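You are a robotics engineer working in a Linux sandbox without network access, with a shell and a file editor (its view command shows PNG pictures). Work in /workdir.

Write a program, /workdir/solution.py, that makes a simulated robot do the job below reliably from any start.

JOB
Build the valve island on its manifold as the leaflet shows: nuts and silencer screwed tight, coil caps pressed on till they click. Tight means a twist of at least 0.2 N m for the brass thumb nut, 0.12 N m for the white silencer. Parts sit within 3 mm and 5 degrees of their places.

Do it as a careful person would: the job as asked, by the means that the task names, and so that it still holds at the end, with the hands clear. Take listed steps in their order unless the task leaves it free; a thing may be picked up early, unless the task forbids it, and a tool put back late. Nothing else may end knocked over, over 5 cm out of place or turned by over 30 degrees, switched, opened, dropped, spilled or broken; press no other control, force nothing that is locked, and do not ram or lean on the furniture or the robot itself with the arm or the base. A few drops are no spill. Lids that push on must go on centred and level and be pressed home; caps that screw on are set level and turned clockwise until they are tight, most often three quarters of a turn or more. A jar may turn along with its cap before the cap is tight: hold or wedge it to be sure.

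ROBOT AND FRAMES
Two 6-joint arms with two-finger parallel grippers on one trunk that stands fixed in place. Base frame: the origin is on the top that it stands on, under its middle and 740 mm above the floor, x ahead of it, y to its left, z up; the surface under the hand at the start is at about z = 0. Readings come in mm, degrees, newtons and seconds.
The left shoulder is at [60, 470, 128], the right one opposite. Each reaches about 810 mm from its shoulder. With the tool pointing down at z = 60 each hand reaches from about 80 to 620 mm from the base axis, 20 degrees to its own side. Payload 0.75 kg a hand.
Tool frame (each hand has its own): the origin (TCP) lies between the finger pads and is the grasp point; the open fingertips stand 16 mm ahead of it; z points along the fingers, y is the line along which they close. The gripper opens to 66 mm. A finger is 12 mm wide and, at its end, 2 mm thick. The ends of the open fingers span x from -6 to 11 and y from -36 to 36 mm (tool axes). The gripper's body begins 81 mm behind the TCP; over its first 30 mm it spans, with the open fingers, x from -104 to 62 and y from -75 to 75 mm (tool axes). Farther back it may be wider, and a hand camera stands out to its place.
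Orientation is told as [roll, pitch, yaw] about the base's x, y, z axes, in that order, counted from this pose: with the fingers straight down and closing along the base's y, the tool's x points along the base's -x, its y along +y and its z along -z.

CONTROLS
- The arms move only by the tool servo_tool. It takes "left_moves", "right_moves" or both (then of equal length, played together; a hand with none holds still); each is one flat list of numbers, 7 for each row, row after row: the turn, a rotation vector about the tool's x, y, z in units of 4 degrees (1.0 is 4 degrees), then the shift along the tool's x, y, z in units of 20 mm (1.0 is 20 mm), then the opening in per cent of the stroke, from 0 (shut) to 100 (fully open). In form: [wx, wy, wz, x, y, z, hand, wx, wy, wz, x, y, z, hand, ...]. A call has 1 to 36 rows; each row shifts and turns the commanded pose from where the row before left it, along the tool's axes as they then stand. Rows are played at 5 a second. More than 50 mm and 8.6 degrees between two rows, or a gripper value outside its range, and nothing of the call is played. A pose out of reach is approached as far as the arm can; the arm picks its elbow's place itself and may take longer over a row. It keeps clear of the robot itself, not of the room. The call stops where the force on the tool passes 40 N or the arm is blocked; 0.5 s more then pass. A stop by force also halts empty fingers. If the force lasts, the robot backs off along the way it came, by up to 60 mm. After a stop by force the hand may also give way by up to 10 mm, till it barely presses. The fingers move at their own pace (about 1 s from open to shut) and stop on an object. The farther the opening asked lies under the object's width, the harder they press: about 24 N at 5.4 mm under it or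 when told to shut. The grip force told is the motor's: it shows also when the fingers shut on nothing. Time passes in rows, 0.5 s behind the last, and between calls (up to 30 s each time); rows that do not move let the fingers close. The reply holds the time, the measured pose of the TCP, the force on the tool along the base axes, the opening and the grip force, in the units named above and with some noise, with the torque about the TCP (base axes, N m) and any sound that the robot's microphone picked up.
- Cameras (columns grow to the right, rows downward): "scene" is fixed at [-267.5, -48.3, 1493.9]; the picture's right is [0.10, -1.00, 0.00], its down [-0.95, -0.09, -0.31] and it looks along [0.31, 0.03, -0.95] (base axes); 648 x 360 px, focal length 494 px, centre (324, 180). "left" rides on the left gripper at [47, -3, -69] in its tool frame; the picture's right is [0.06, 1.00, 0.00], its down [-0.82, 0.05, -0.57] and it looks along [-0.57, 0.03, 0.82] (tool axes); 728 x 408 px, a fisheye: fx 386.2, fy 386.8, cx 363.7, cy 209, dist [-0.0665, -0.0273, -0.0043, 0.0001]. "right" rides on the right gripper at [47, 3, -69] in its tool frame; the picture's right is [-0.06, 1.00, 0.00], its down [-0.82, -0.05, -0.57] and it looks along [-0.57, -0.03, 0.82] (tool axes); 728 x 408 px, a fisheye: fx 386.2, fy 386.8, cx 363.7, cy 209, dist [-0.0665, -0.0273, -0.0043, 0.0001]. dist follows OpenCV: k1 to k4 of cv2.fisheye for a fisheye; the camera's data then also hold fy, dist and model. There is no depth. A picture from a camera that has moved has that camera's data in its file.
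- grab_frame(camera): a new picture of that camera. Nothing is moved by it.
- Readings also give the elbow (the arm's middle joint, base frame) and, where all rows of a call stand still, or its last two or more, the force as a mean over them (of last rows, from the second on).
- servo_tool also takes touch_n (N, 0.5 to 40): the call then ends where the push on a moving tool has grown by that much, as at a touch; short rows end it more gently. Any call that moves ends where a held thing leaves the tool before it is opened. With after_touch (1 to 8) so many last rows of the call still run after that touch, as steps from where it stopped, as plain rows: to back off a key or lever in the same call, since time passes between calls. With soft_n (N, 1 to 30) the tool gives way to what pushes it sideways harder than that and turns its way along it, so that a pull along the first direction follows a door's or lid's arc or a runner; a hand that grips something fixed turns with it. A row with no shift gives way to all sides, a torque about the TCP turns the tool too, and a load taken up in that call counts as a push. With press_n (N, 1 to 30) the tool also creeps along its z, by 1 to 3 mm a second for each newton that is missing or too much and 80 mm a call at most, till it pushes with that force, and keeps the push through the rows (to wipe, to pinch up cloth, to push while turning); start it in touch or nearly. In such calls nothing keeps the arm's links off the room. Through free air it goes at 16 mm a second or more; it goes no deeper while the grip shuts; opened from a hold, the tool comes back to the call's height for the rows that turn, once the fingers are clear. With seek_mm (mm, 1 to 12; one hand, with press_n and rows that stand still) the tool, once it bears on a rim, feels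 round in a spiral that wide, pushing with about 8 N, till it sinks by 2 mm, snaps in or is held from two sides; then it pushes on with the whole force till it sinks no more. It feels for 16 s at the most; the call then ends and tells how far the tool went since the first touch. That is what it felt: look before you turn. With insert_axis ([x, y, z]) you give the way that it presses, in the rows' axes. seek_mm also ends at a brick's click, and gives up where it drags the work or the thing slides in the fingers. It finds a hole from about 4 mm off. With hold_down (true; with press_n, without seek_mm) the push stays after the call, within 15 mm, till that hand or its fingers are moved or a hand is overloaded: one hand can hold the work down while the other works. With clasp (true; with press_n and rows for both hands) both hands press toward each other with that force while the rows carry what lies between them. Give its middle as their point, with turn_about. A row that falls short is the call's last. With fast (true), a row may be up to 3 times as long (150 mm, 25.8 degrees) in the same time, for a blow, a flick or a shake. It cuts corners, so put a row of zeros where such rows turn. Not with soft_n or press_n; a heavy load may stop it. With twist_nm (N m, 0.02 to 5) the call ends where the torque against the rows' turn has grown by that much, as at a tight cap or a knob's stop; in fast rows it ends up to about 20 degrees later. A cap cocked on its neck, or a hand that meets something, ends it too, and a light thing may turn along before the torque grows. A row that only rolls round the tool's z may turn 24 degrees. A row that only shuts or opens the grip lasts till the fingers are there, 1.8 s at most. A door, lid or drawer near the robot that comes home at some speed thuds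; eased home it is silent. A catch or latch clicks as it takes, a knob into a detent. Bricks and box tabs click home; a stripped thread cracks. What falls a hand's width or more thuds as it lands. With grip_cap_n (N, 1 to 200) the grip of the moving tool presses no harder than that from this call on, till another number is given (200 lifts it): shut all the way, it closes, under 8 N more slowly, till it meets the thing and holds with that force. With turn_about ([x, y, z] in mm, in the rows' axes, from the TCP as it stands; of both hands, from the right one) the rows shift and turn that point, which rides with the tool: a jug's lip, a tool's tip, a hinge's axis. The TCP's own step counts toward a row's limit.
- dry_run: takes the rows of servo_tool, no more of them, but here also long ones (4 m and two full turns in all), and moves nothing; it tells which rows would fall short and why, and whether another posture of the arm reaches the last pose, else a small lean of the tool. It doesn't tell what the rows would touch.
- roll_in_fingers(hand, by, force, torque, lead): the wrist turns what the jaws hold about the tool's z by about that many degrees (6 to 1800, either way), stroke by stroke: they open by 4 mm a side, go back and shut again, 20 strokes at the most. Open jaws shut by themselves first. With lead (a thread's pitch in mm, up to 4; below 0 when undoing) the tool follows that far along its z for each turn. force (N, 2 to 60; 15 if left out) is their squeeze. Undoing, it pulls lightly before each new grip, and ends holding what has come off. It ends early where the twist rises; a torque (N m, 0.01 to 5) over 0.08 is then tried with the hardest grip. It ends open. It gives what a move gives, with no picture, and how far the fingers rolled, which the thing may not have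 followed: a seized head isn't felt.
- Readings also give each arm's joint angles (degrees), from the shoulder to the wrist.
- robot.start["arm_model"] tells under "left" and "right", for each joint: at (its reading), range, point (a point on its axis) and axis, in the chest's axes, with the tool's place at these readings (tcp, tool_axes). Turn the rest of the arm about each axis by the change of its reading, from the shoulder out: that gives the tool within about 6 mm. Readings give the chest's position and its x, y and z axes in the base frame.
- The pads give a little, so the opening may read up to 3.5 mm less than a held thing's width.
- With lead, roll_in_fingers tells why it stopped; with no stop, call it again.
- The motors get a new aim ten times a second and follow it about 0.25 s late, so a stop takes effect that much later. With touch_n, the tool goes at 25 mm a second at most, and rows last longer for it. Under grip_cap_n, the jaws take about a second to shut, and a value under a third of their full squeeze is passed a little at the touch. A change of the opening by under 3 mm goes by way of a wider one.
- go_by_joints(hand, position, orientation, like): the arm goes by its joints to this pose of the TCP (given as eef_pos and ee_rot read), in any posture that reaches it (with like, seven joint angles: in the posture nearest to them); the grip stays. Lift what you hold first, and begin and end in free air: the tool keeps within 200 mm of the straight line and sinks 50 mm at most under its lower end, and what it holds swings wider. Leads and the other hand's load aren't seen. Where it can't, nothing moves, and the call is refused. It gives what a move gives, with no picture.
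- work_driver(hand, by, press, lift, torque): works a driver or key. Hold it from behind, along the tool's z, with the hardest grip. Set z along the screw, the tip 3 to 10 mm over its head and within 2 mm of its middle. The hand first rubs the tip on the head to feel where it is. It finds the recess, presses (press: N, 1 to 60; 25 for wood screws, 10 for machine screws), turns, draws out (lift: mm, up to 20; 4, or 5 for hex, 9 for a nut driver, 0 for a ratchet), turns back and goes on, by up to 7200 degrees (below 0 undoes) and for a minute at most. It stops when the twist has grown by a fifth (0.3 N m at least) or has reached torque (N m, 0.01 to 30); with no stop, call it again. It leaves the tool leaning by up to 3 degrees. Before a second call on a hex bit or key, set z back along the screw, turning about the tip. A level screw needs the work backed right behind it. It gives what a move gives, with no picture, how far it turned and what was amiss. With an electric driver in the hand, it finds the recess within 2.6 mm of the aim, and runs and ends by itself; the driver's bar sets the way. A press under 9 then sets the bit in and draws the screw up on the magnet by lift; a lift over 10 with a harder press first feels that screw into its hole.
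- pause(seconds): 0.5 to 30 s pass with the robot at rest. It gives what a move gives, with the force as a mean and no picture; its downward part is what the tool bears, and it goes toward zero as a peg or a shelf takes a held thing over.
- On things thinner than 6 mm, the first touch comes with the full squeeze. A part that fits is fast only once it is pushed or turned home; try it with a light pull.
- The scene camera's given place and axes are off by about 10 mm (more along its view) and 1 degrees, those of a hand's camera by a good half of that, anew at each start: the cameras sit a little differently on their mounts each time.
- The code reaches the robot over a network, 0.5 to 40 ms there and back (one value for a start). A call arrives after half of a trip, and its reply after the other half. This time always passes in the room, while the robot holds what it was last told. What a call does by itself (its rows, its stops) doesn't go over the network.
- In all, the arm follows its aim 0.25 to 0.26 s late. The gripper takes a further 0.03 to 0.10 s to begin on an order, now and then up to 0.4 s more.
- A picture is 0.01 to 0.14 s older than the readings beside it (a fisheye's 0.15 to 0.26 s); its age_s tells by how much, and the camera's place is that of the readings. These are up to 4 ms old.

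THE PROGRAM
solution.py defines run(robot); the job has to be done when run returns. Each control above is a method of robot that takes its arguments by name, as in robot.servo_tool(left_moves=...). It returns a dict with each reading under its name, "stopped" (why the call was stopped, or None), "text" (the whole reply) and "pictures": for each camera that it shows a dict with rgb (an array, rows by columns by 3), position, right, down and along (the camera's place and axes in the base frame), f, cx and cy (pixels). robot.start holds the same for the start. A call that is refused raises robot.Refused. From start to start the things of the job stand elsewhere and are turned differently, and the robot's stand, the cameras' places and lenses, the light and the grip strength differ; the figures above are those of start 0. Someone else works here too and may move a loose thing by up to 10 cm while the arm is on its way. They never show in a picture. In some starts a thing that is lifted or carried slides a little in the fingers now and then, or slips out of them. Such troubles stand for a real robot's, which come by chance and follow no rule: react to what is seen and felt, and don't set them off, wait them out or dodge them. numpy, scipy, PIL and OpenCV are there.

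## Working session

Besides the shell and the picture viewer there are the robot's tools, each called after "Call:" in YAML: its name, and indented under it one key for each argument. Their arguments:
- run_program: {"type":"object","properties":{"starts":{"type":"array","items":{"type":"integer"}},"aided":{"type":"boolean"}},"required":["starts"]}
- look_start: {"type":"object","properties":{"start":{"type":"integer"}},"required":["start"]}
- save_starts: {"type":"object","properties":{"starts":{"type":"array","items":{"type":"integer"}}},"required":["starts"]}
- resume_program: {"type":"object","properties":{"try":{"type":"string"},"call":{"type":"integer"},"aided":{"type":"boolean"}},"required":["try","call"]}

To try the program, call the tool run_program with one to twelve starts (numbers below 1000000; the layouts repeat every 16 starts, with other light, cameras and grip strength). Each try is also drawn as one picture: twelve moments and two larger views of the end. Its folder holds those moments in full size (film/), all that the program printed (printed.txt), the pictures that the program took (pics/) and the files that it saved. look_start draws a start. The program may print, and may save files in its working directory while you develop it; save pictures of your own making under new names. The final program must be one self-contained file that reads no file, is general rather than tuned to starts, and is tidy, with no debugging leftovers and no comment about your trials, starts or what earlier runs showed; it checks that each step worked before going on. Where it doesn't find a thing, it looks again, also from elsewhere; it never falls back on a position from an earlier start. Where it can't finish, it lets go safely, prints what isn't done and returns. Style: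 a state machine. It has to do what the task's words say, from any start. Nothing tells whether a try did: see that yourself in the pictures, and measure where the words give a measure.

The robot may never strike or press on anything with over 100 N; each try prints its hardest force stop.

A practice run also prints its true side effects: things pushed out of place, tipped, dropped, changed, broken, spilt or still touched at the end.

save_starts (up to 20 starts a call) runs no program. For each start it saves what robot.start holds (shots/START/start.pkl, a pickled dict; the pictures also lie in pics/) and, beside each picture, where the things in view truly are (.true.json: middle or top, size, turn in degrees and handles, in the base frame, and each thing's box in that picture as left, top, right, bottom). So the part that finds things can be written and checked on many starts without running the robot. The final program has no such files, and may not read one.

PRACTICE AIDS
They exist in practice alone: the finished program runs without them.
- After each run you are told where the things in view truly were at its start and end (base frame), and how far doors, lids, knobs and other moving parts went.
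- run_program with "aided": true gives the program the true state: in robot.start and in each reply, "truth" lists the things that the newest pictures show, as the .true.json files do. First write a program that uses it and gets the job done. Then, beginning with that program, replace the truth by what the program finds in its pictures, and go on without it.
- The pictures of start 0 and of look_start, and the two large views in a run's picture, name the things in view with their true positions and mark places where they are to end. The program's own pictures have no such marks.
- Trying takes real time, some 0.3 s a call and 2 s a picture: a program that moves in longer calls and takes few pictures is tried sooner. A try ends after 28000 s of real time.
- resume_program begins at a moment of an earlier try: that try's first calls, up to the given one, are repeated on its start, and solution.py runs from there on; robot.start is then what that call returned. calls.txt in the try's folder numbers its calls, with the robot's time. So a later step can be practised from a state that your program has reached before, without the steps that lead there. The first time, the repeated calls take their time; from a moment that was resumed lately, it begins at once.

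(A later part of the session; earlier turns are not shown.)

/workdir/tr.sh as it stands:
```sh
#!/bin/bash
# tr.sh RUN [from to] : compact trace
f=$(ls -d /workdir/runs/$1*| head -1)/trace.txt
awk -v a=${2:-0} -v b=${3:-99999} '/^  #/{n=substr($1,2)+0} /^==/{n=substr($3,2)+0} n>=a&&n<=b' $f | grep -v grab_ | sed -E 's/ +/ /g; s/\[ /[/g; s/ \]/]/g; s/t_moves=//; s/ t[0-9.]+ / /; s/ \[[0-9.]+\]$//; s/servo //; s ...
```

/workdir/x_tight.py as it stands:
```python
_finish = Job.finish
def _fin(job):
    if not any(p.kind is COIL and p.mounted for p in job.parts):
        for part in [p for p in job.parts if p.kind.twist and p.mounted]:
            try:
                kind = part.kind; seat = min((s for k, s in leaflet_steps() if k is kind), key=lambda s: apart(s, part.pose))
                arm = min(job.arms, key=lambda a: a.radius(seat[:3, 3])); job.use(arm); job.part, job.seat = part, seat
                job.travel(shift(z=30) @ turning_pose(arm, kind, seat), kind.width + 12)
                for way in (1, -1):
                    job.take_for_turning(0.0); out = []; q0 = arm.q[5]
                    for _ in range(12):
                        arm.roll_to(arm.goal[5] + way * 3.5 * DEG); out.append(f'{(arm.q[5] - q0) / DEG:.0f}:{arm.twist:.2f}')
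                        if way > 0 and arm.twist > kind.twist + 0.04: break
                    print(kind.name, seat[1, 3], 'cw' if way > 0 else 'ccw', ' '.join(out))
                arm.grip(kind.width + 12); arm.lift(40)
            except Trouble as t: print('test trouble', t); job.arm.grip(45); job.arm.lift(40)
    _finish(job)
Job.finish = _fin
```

Call:
run_program:
  starts: [134,137,132,138,140,142]
  aided: true

```text
start 134: the program ran to its end; ended at 1368 s after 719 calls; force stops 0; side effects: none; picture: runs/028_start134/film.png
truly, at the start (base frame, mm): green seal plate middle [430.0, 432.0, 16.0], turned -90.0 degrees; blue valve middle [239.0, 354.0, 32.0], turned 56.0 degrees; black coil middle [367.0, -173.0, 15.0], turned -109.0 degrees; green seal plate middle [430.0, 383.0, 16.0], turned -90.0 degrees; silver valve middle [267.0, 442.0, 32.0], turned -9.0 degrees; black coil middle [438.0, -212.0, 15.0], turned -14.0 degrees; green seal plate middle [430.0, 327.0, 16.0], turned -90.0 degrees; silver valve middle [466.0, 172.0, 32.0], turned -18.0 degrees; black coil middle [313.0, -281.0, 15.0], turned 6.0 degrees; green seal plate middle [430.0, 271.0, 16.0], turned -90.0 degrees; blue valve middle [329.0, 293.0, 32.0], turned 105.0 degrees; black coil middle [128.0, -366.0, 15.0], turned 90.0 degrees; clamp bar middle [236.0, 63.0, 12.0], turned -90.0 degrees; yellow coil cap middle [391.0, -357.0, 7.0], turned -106.0 degrees; yellow coil cap middle [240.0, -320.0, 7.0], turned -110.0 degrees; yellow coil cap middle [450.0, 67.0, 7.0], turned -26.0 degrees
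truly, at the end (base frame, mm): green seal plate middle [370.0, -26.0, 34.0], turned -90.0 degrees; blue valve middle [370.0, -27.0, 67.0], turned -90.0 degrees; black coil middle [367.0, -173.0, 15.0], turned -109.0 degrees; green seal plate middle [371.0, 21.0, 34.0], turned -90.0 degrees; silver valve middle [370.0, 21.0, 67.0], turned -90.0 degrees; black coil middle [438.0, -212.0, 15.0], turned -14.0 degrees; green seal plate middle [371.0, 68.0, 34.0], turned -90.0 degrees; silver valve middle [370.0, 69.0, 67.0], turned -90.0 degrees; black coil middle [313.0, -281.0, 15.0], turned 6.0 degrees; blue valve middle [370.0, 117.0, 67.0], turned -90.0 degrees; black coil middle [128.0, -366.0, 15.0], turned 90.0 degrees; clamp bar middle [348.0, 45.0, 63.0], turned 90.0 degrees; yellow coil cap middle [391.0, -357.0, 7.0], turned -106.0 degrees; yellow coil cap middle [240.0, -320.0, 7.0], turned -110.0 degrees; yellow coil cap middle [450.0, 67.0, 7.0], turned -26.0 degrees; yellow coil cap middle [241.0, -107.0, 7.0], turned -174.0 degrees
Trouble: stopped in row 1 (left hand): the held thing left the tool; the commanded pose is now the measured one
Trouble: stopped in row 1 (left hand): the held thing left the tool; the commanded pose is now the measured one
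brass nut -120.0 cw 3:0.05 6:0.07 9:0.19 12:0.32
brass nut -120.0 ccw -2:-0.27 -6:-0.16 -10:-0.12 -13:-0.13 -17:-0.07 -20:-0.13 -23:-0.23 -26:-0.29 -30:-0.26 -33:-0.24 -37:-0.12 -41:-0.11
brass nut 120.0 cw 2:0.05 5:0.19 8:0.24
brass nut 120.0 ccw -2:-0.29 -6:-0.27 -9:-0.18 -13:-0.17 -17:-0.11 -21:-0.06 -24:-0.12 -28:-0.07 -32:-0.02 -35:-0.06 -39:-0.01 -42:-0.08
silencer -120.0 cw 2:0.25
silencer -120.0 ccw -2:-0.17 -6:-0.23 -9:-0.21 -13:-0.14 -17:-0.14 -21:-0.10 -24:-0.08 -28:-0.03 -31:-0.05 -35:-0.04 -38:-0.08 -42:-0.05
The valve island is built.
real 1557 cpu 183 calls 719

start 137: the program ran to its end; ended at 1282 s after 674 calls; force stops 0; side effects: none; picture: runs/028_start137/film.png
truly, at the start (base frame, mm): green seal plate middle [430.0, 439.0, 16.0], turned -90.0 degrees; blue valve middle [278.0, 309.0, 32.0], turned 174.0 degrees; black coil middle [195.0, -291.0, 15.0], turned -173.0 degrees; green seal plate middle [431.0, 375.0, 16.0], turned -91.0 degrees; silver valve middle [311.0, 477.0, 32.0], turned -133.0 degrees; black coil middle [184.0, -93.0, 15.0], turned 147.0 degrees; green seal plate middle [430.0, 327.0, 16.0], turned -90.0 degrees; silver valve middle [178.0, 162.0, 32.0], turned 115.0 degrees; black coil middle [354.0, -167.0, 15.0], turned -176.0 degrees; green seal plate middle [430.0, 271.0, 16.0], turned -90.0 degrees; blue valve middle [145.0, 258.0, 32.0], turned -5.0 degrees; black coil middle [547.0, -259.0, 15.0], turned 13.0 degrees; clamp bar middle [299.0, -34.0, 4.0], turned -83.0 degrees; yellow coil cap middle [489.0, -408.0, 7.0], turned -12.0 degrees; yellow coil cap middle [562.0, -335.0, 7.0], turned -68.0 degrees; yellow coil cap middle [315.0, 156.0, 7.0], turned -127.0 degrees
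truly, at the end (base frame, mm): green seal plate middle [370.0, -27.0, 34.0], turned -90.0 degrees; blue valve middle [370.0, 117.0, 67.0], turned -90.0 degrees; black coil middle [195.0, -291.0, 15.0], turned -173.0 degrees; green seal plate middle [370.0, 21.0, 34.0], turned -90.0 degrees; silver valve middle [370.0, 21.0, 67.0], turned -90.0 degrees; black coil middle [184.0, -93.0, 15.0], turned 147.0 degrees; green seal plate middle [371.0, 69.0, 34.0], turned -90.0 degrees; silver valve middle [370.0, 69.0, 67.0], turned -90.0 degrees; black coil middle [354.0, -167.0, 15.0], turned -176.0 degrees; green seal plate middle [370.0, 118.0, 34.0], turned -90.0 degrees; blue valve middle [370.0, -27.0, 67.0], turned -90.0 degrees; black coil middle [547.0, -259.0, 15.0], turned 13.0 degrees; clamp bar middle [347.0, 45.0, 63.0], turned 90.0 degrees; yellow coil cap middle [489.0, -408.0, 7.0], turned -12.0 degrees; yellow coil cap middle [562.0, -335.0, 7.0], turned -68.0 degrees; yellow coil cap middle [315.0, 156.0, 7.0], turned -127.0 degrees
brass nut -120.0 cw 2:0.16 6:0.09 10:0.03 13:0.07 16:0.26
brass nut -120.0 ccw -3:-0.17 -6:-0.09 -10:-0.08 -14:-0.10 -16:-0.15 -19:-0.28 -23:-0.21 -27:-0.17 -31:-0.13 -34:-0.13 -38:-0.16 -42:-0.09
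brass nut 120.0 cw 1:0.40
brass nut 120.0 ccw -2:-0.17 -5:-0.31 -9:-0.27 -13:-0.21 -16:-0.15 -20:-0.14 -24:-0.09 -28:-0.05 -31:-0.06 -35:-0.04 -38:0.00 -42:-0.01
silencer -120.0 cw 2:0.21
silencer -120.0 ccw -2:-0.17 -6:-0.16 -10:-0.16 -13:-0.10 -17:-0.08 -21:-0.06 -24:0.01 -28:-0.05 -31:-0.08 -35:-0.06 -38:-0.05 -42:-0.03
The valve island is built.
real 1389 cpu 121 calls 674

start 132: the program ran to its end; ended at 1923 s after 1039 calls; force stops 0; side effects: none; picture: runs/028_start132/film.png
truly, at the start (base frame, mm): green seal plate middle [429.0, 385.0, 16.0], turned -92.0 degrees; blue valve middle [265.0, 428.0, 32.0], turned -127.0 degrees; black coil middle [469.0, -150.0, 15.0], turned -165.0 degrees; green seal plate middle [431.0, 321.0, 16.0], turned -92.0 degrees; silver valve middle [514.0, 379.0, 32.0], turned -154.0 degrees; black coil middle [193.0, -127.0, 15.0], turned -112.0 degrees; green seal plate middle [430.0, 277.0, 16.0], turned -90.0 degrees; silver valve middle [166.0, 157.0, 32.0], turned 24.0 degrees; black coil middle [145.0, -320.0, 15.0], turned -35.0 degrees; green seal plate middle [430.0, 221.0, 16.0], turned -90.0 degrees; blue valve middle [451.0, 45.0, 32.0], turned -96.0 degrees; black coil middle [369.0, -255.0, 15.0], turned -14.0 degrees; clamp bar middle [280.0, -28.0, 8.0], turned -96.0 degrees; yellow coil cap middle [329.0, -340.0, 7.0], turned 5.0 degrees; yellow coil cap middle [396.0, -455.0, 7.0], turned -92.0 degrees; yellow coil cap middle [426.0, -211.0, 7.0], turned 49.0 degrees
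truly, at the end (base frame, mm): green seal plate middle [370.0, -77.0, 34.0], turned -89.0 degrees; blue valve middle [370.0, 67.0, 67.0], turned -90.0 degrees; black coil middle [382.0, 19.0, 74.0], turned -90.0 degrees; green seal plate middle [371.0, -29.0, 34.0], turned -90.0 degrees; silver valve middle [370.0, -29.0, 67.0], turned -90.0 degrees; black coil middle [382.0, 67.0, 74.0], turned -90.0 degrees; green seal plate middle [370.0, 19.0, 34.0], turned -90.0 degrees; silver valve middle [370.0, 19.0, 67.0], turned -90.0 degrees; black coil middle [381.0, -76.0, 74.0], turned -90.0 degrees; blue valve middle [370.0, -77.0, 67.0], turned -90.0 degrees; black coil middle [382.0, -28.0, 74.0], turned -90.0 degrees; clamp bar middle [348.0, -4.0, 63.0], turned -90.0 degrees; yellow coil cap middle [387.0, 19.0, 97.0], turned 35.0 degrees; yellow coil cap middle [387.0, -29.0, 97.0], turned -122.0 degrees; yellow coil cap middle [387.0, 67.0, 97.0], turned 50.0 degrees; yellow coil cap middle [387.0, -77.0, 97.0], turned -117.0 degrees
The valve island is built.
real 1974 cpu 208 calls 1039

start 138: the program ran to its end; ended at 1818 s after 959 calls; force stops 0; side effects: none; picture: runs/028_start138/film.png
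truly, at the start (base frame, mm): green seal plate middle [330.0, 339.0, 16.0], turned -90.0 degrees; blue valve middle [90.0, 267.0, 32.0], turned 148.0 degrees; black coil middle [340.0, -165.0, 15.0], turned -92.0 degrees; green seal plate middle [330.0, 283.0, 16.0], turned -90.0 degrees; silver valve middle [171.0, 350.0, 32.0], turned -178.0 degrees; black coil middle [280.0, -441.0, 15.0], turned -12.0 degrees; green seal plate middle [331.0, 230.0, 16.0], turned -87.0 degrees; silver valve middle [351.0, 84.0, 32.0], turned 161.0 degrees; green seal plate middle [330.0, 171.0, 16.0], turned -90.0 degrees; blue valve middle [232.0, 386.0, 32.0], turned -31.0 degrees; black coil middle [211.0, -399.0, 15.0], turned 35.0 degrees; clamp bar middle [141.0, -53.0, 12.0], turned -88.0 degrees; yellow coil cap middle [77.0, -129.0, 7.0], turned 138.0 degrees; yellow coil cap middle [297.0, -346.0, 7.0], turned 171.0 degrees; yellow coil cap middle [196.0, -184.0, 7.0], turned -78.0 degrees; yellow coil cap middle [274.0, -386.0, 7.0], turned 26.0 degrees
truly, at the end (base frame, mm): green seal plate middle [270.0, -127.0, 34.0], turned 90.0 degrees; blue valve middle [270.0, 17.0, 67.0], turned -90.0 degrees; black coil middle [282.0, 17.0, 74.0], turned -90.0 degrees; green seal plate middle [271.0, -79.0, 34.0], turned -91.0 degrees; silver valve middle [270.0, -78.0, 67.0], turned -90.0 degrees; black coil middle [282.0, -78.0, 74.0], turned -90.0 degrees; silver valve middle [270.0, -31.0, 67.0], turned -90.0 degrees; black coil middle [283.0, -126.0, 74.0], turned -90.0 degrees; green seal plate middle [270.0, 17.0, 34.0], turned -90.0 degrees; blue valve middle [270.0, -127.0, 67.0], turned -90.0 degrees; black coil middle [283.0, -30.0, 74.0], turned -90.0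 degrees; clamp bar middle [248.0, -54.0, 63.0], turned -90.0 degrees; yellow coil cap middle [287.0, -31.0, 97.0], turned 138.0 degrees; yellow coil cap middle [287.0, -78.0, 97.0], turned 171.0 degrees; yellow coil cap middle [287.0, 17.0, 97.0], turned -78.0 degrees; yellow coil cap middle [287.0, -127.0, 97.0], turned 26.0 degrees
Trouble: stopped in row 20 (right hand): the held thing left the tool; the commanded pose is now the measured one
The seal plate does not sit on its seat.
Trouble: the fingers cannot get down beside the coil
The valve island is built.
real 1894 cpu 225 calls 959

start 140: the program ran to its end; ended at 3857 s after 1506 calls; force stops 0; side effects: none; picture: runs/028_start140/film.png
truly, at the start (base frame, mm): green seal plate middle [430.0, 439.0, 16.0], turned -90.0 degrees; blue valve middle [266.0, 210.0, 32.0], turned 164.0 degrees; black coil middle [286.0, -281.0, 15.0], turned -72.0 degrees; green seal plate middle [430.0, 383.0, 16.0], turned -90.0 degrees; silver valve middle [201.0, 400.0, 32.0], turned -85.0 degrees; black coil middle [463.0, -216.0, 15.0], turned 114.0 degrees; green seal plate middle [430.0, 327.0, 16.0], turned -90.0 degrees; silver valve middle [462.0, 172.0, 32.0], turned 162.0 degrees; black coil middle [327.0, -356.0, 15.0], turned 67.0 degrees; green seal plate middle [432.0, 274.0, 16.0], turned -89.0 degrees; blue valve middle [571.0, 341.0, 32.0], turned 115.0 degrees; black coil middle [288.0, -181.0, 15.0], turned -115.0 degrees; clamp bar middle [201.0, 60.0, 4.0], turned -82.0 degrees; yellow coil cap middle [390.0, -358.0, 7.0], turned -15.0 degrees; yellow coil cap middle [451.0, 38.0, 7.0], turned -16.0 degrees; yellow coil cap middle [484.0, -270.0, 7.0], turned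 129.0 degrees
truly, at the end (base frame, mm): green seal plate middle [371.0, -27.0, 34.0], turned -90.0 degrees; blue valve middle [370.0, 117.0, 67.0], turned -90.0 degrees; black coil middle [286.0, -281.0, 15.0], turned -72.0 degrees; green seal plate middle [370.0, 21.0, 34.0], turned -90.0 degrees; silver valve middle [370.0, 70.0, 67.0], turned -90.0 degrees; black coil middle [463.0, -216.0, 15.0], turned 114.0 degrees; green seal plate middle [370.0, 69.0, 34.0], turned -90.0 degrees; silver valve middle [370.0, 22.0, 67.0], turned -90.0 degrees; black coil middle [327.0, -356.0, 15.0], turned 67.0 degrees; green seal plate middle [371.0, 117.0, 34.0], turned -90.0 degrees; blue valve middle [370.0, -26.0, 67.0], turned -90.0 degrees; black coil middle [288.0, -181.0, 15.0], turned -115.0 degrees; clamp bar middle [348.0, 46.0, 63.0], turned -90.0 degrees; yellow coil cap middle [390.0, -358.0, 7.0], turned -15.0 degrees; yellow coil cap middle [484.0, -270.0, 7.0], turned 129.0 degrees; yellow coil cap middle [273.0, -357.0, 7.0], turned 167.0 degrees
Trouble: stopped in row 11 (left hand): the held thing left the tool; the commanded pose is now the measured one
Not done: brass nut, brass nut, silencer, coil, coil, coil, coil, coil cap, coil cap, coil cap, coil cap
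real 4847 cpu 163 calls 1506

start 142: the program ran to its end; ended at 2041 s after 1050 calls; force stops 0; side effects: none; picture: runs/028_start142/film.png
truly, at the start (base frame, mm): green seal plate middle [380.0, 339.0, 16.0], turned -90.0 degrees; blue valve middle [104.0, 317.0, 32.0], turned -158.0 degrees; black coil middle [114.0, 78.0, 15.0], turned 135.0 degrees; green seal plate middle [379.0, 280.0, 16.0], turned -91.0 degrees; silver valve middle [563.0, 333.0, 32.0], turned -7.0 degrees; black coil middle [412.0, -549.0, 15.0], turned -143.0 degrees; green seal plate middle [380.0, 227.0, 16.0], turned -90.0 degrees; silver valve middle [242.0, 276.0, 32.0], turned 144.0 degrees; black coil middle [511.0, -369.0, 15.0], turned -142.0 degrees; green seal plate middle [379.0, 170.0, 16.0], turned -90.0 degrees; blue valve middle [183.0, 172.0, 32.0], turned 37.0 degrees; black coil middle [322.0, -322.0, 15.0], turned 171.0 degrees; clamp bar middle [234.0, -50.0, 4.0], turned -85.0 degrees; yellow coil cap middle [44.0, -203.0, 7.0], turned 108.0 degrees; yellow coil cap middle [240.0, -351.0, 7.0], turned -120.0 degrees; yellow coil cap middle [390.0, -365.0, 7.0], turned 3.0 degrees
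truly, at the end (base frame, mm): blue valve middle [320.0, -127.0, 67.0], turned -90.0 degrees; black coil middle [332.0, 17.0, 74.0], turned -90.0 degrees; silver valve middle [320.0, -79.0, 67.0], turned -90.0 degrees; black coil middle [332.0, -127.0, 74.0], turned -90.0 degrees; green seal plate middle [320.0, -31.0, 34.0], turned -90.0 degrees; silver valve middle [320.0, -31.0, 67.0], turned -90.0 degrees; black coil middle [332.0, -79.0, 74.0], turned -90.0 degrees; green seal plate middle [319.0, 18.0, 34.0], turned -90.0 degrees; blue valve middle [320.0, 18.0, 67.0], turned -90.0 degrees; black coil middle [332.0, -31.0, 74.0], turned -90.0 degrees; clamp bar middle [297.0, -55.0, 63.0], turned -90.0 degrees; yellow coil cap middle [337.0, -79.0, 97.0], turned 108.0 degrees; yellow coil cap middle [337.0, -31.0, 97.0], turned -120.0 degrees; yellow coil cap middle [337.0, 18.0, 97.0], turned 141.0 degrees; brass thumb nut middle [298.0, -175.0, 74.0], turned -26.0 degrees; brass thumb nut middle [298.0, 65.0, 74.0], turned -44.0 degrees
Trouble: stopped in row 1 (left hand): the held thing left the tool; the commanded pose is now the measured one
Trouble: the fingers missed the brass nut
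The valve island is built.
real 2234 cpu 400 calls 1050
```

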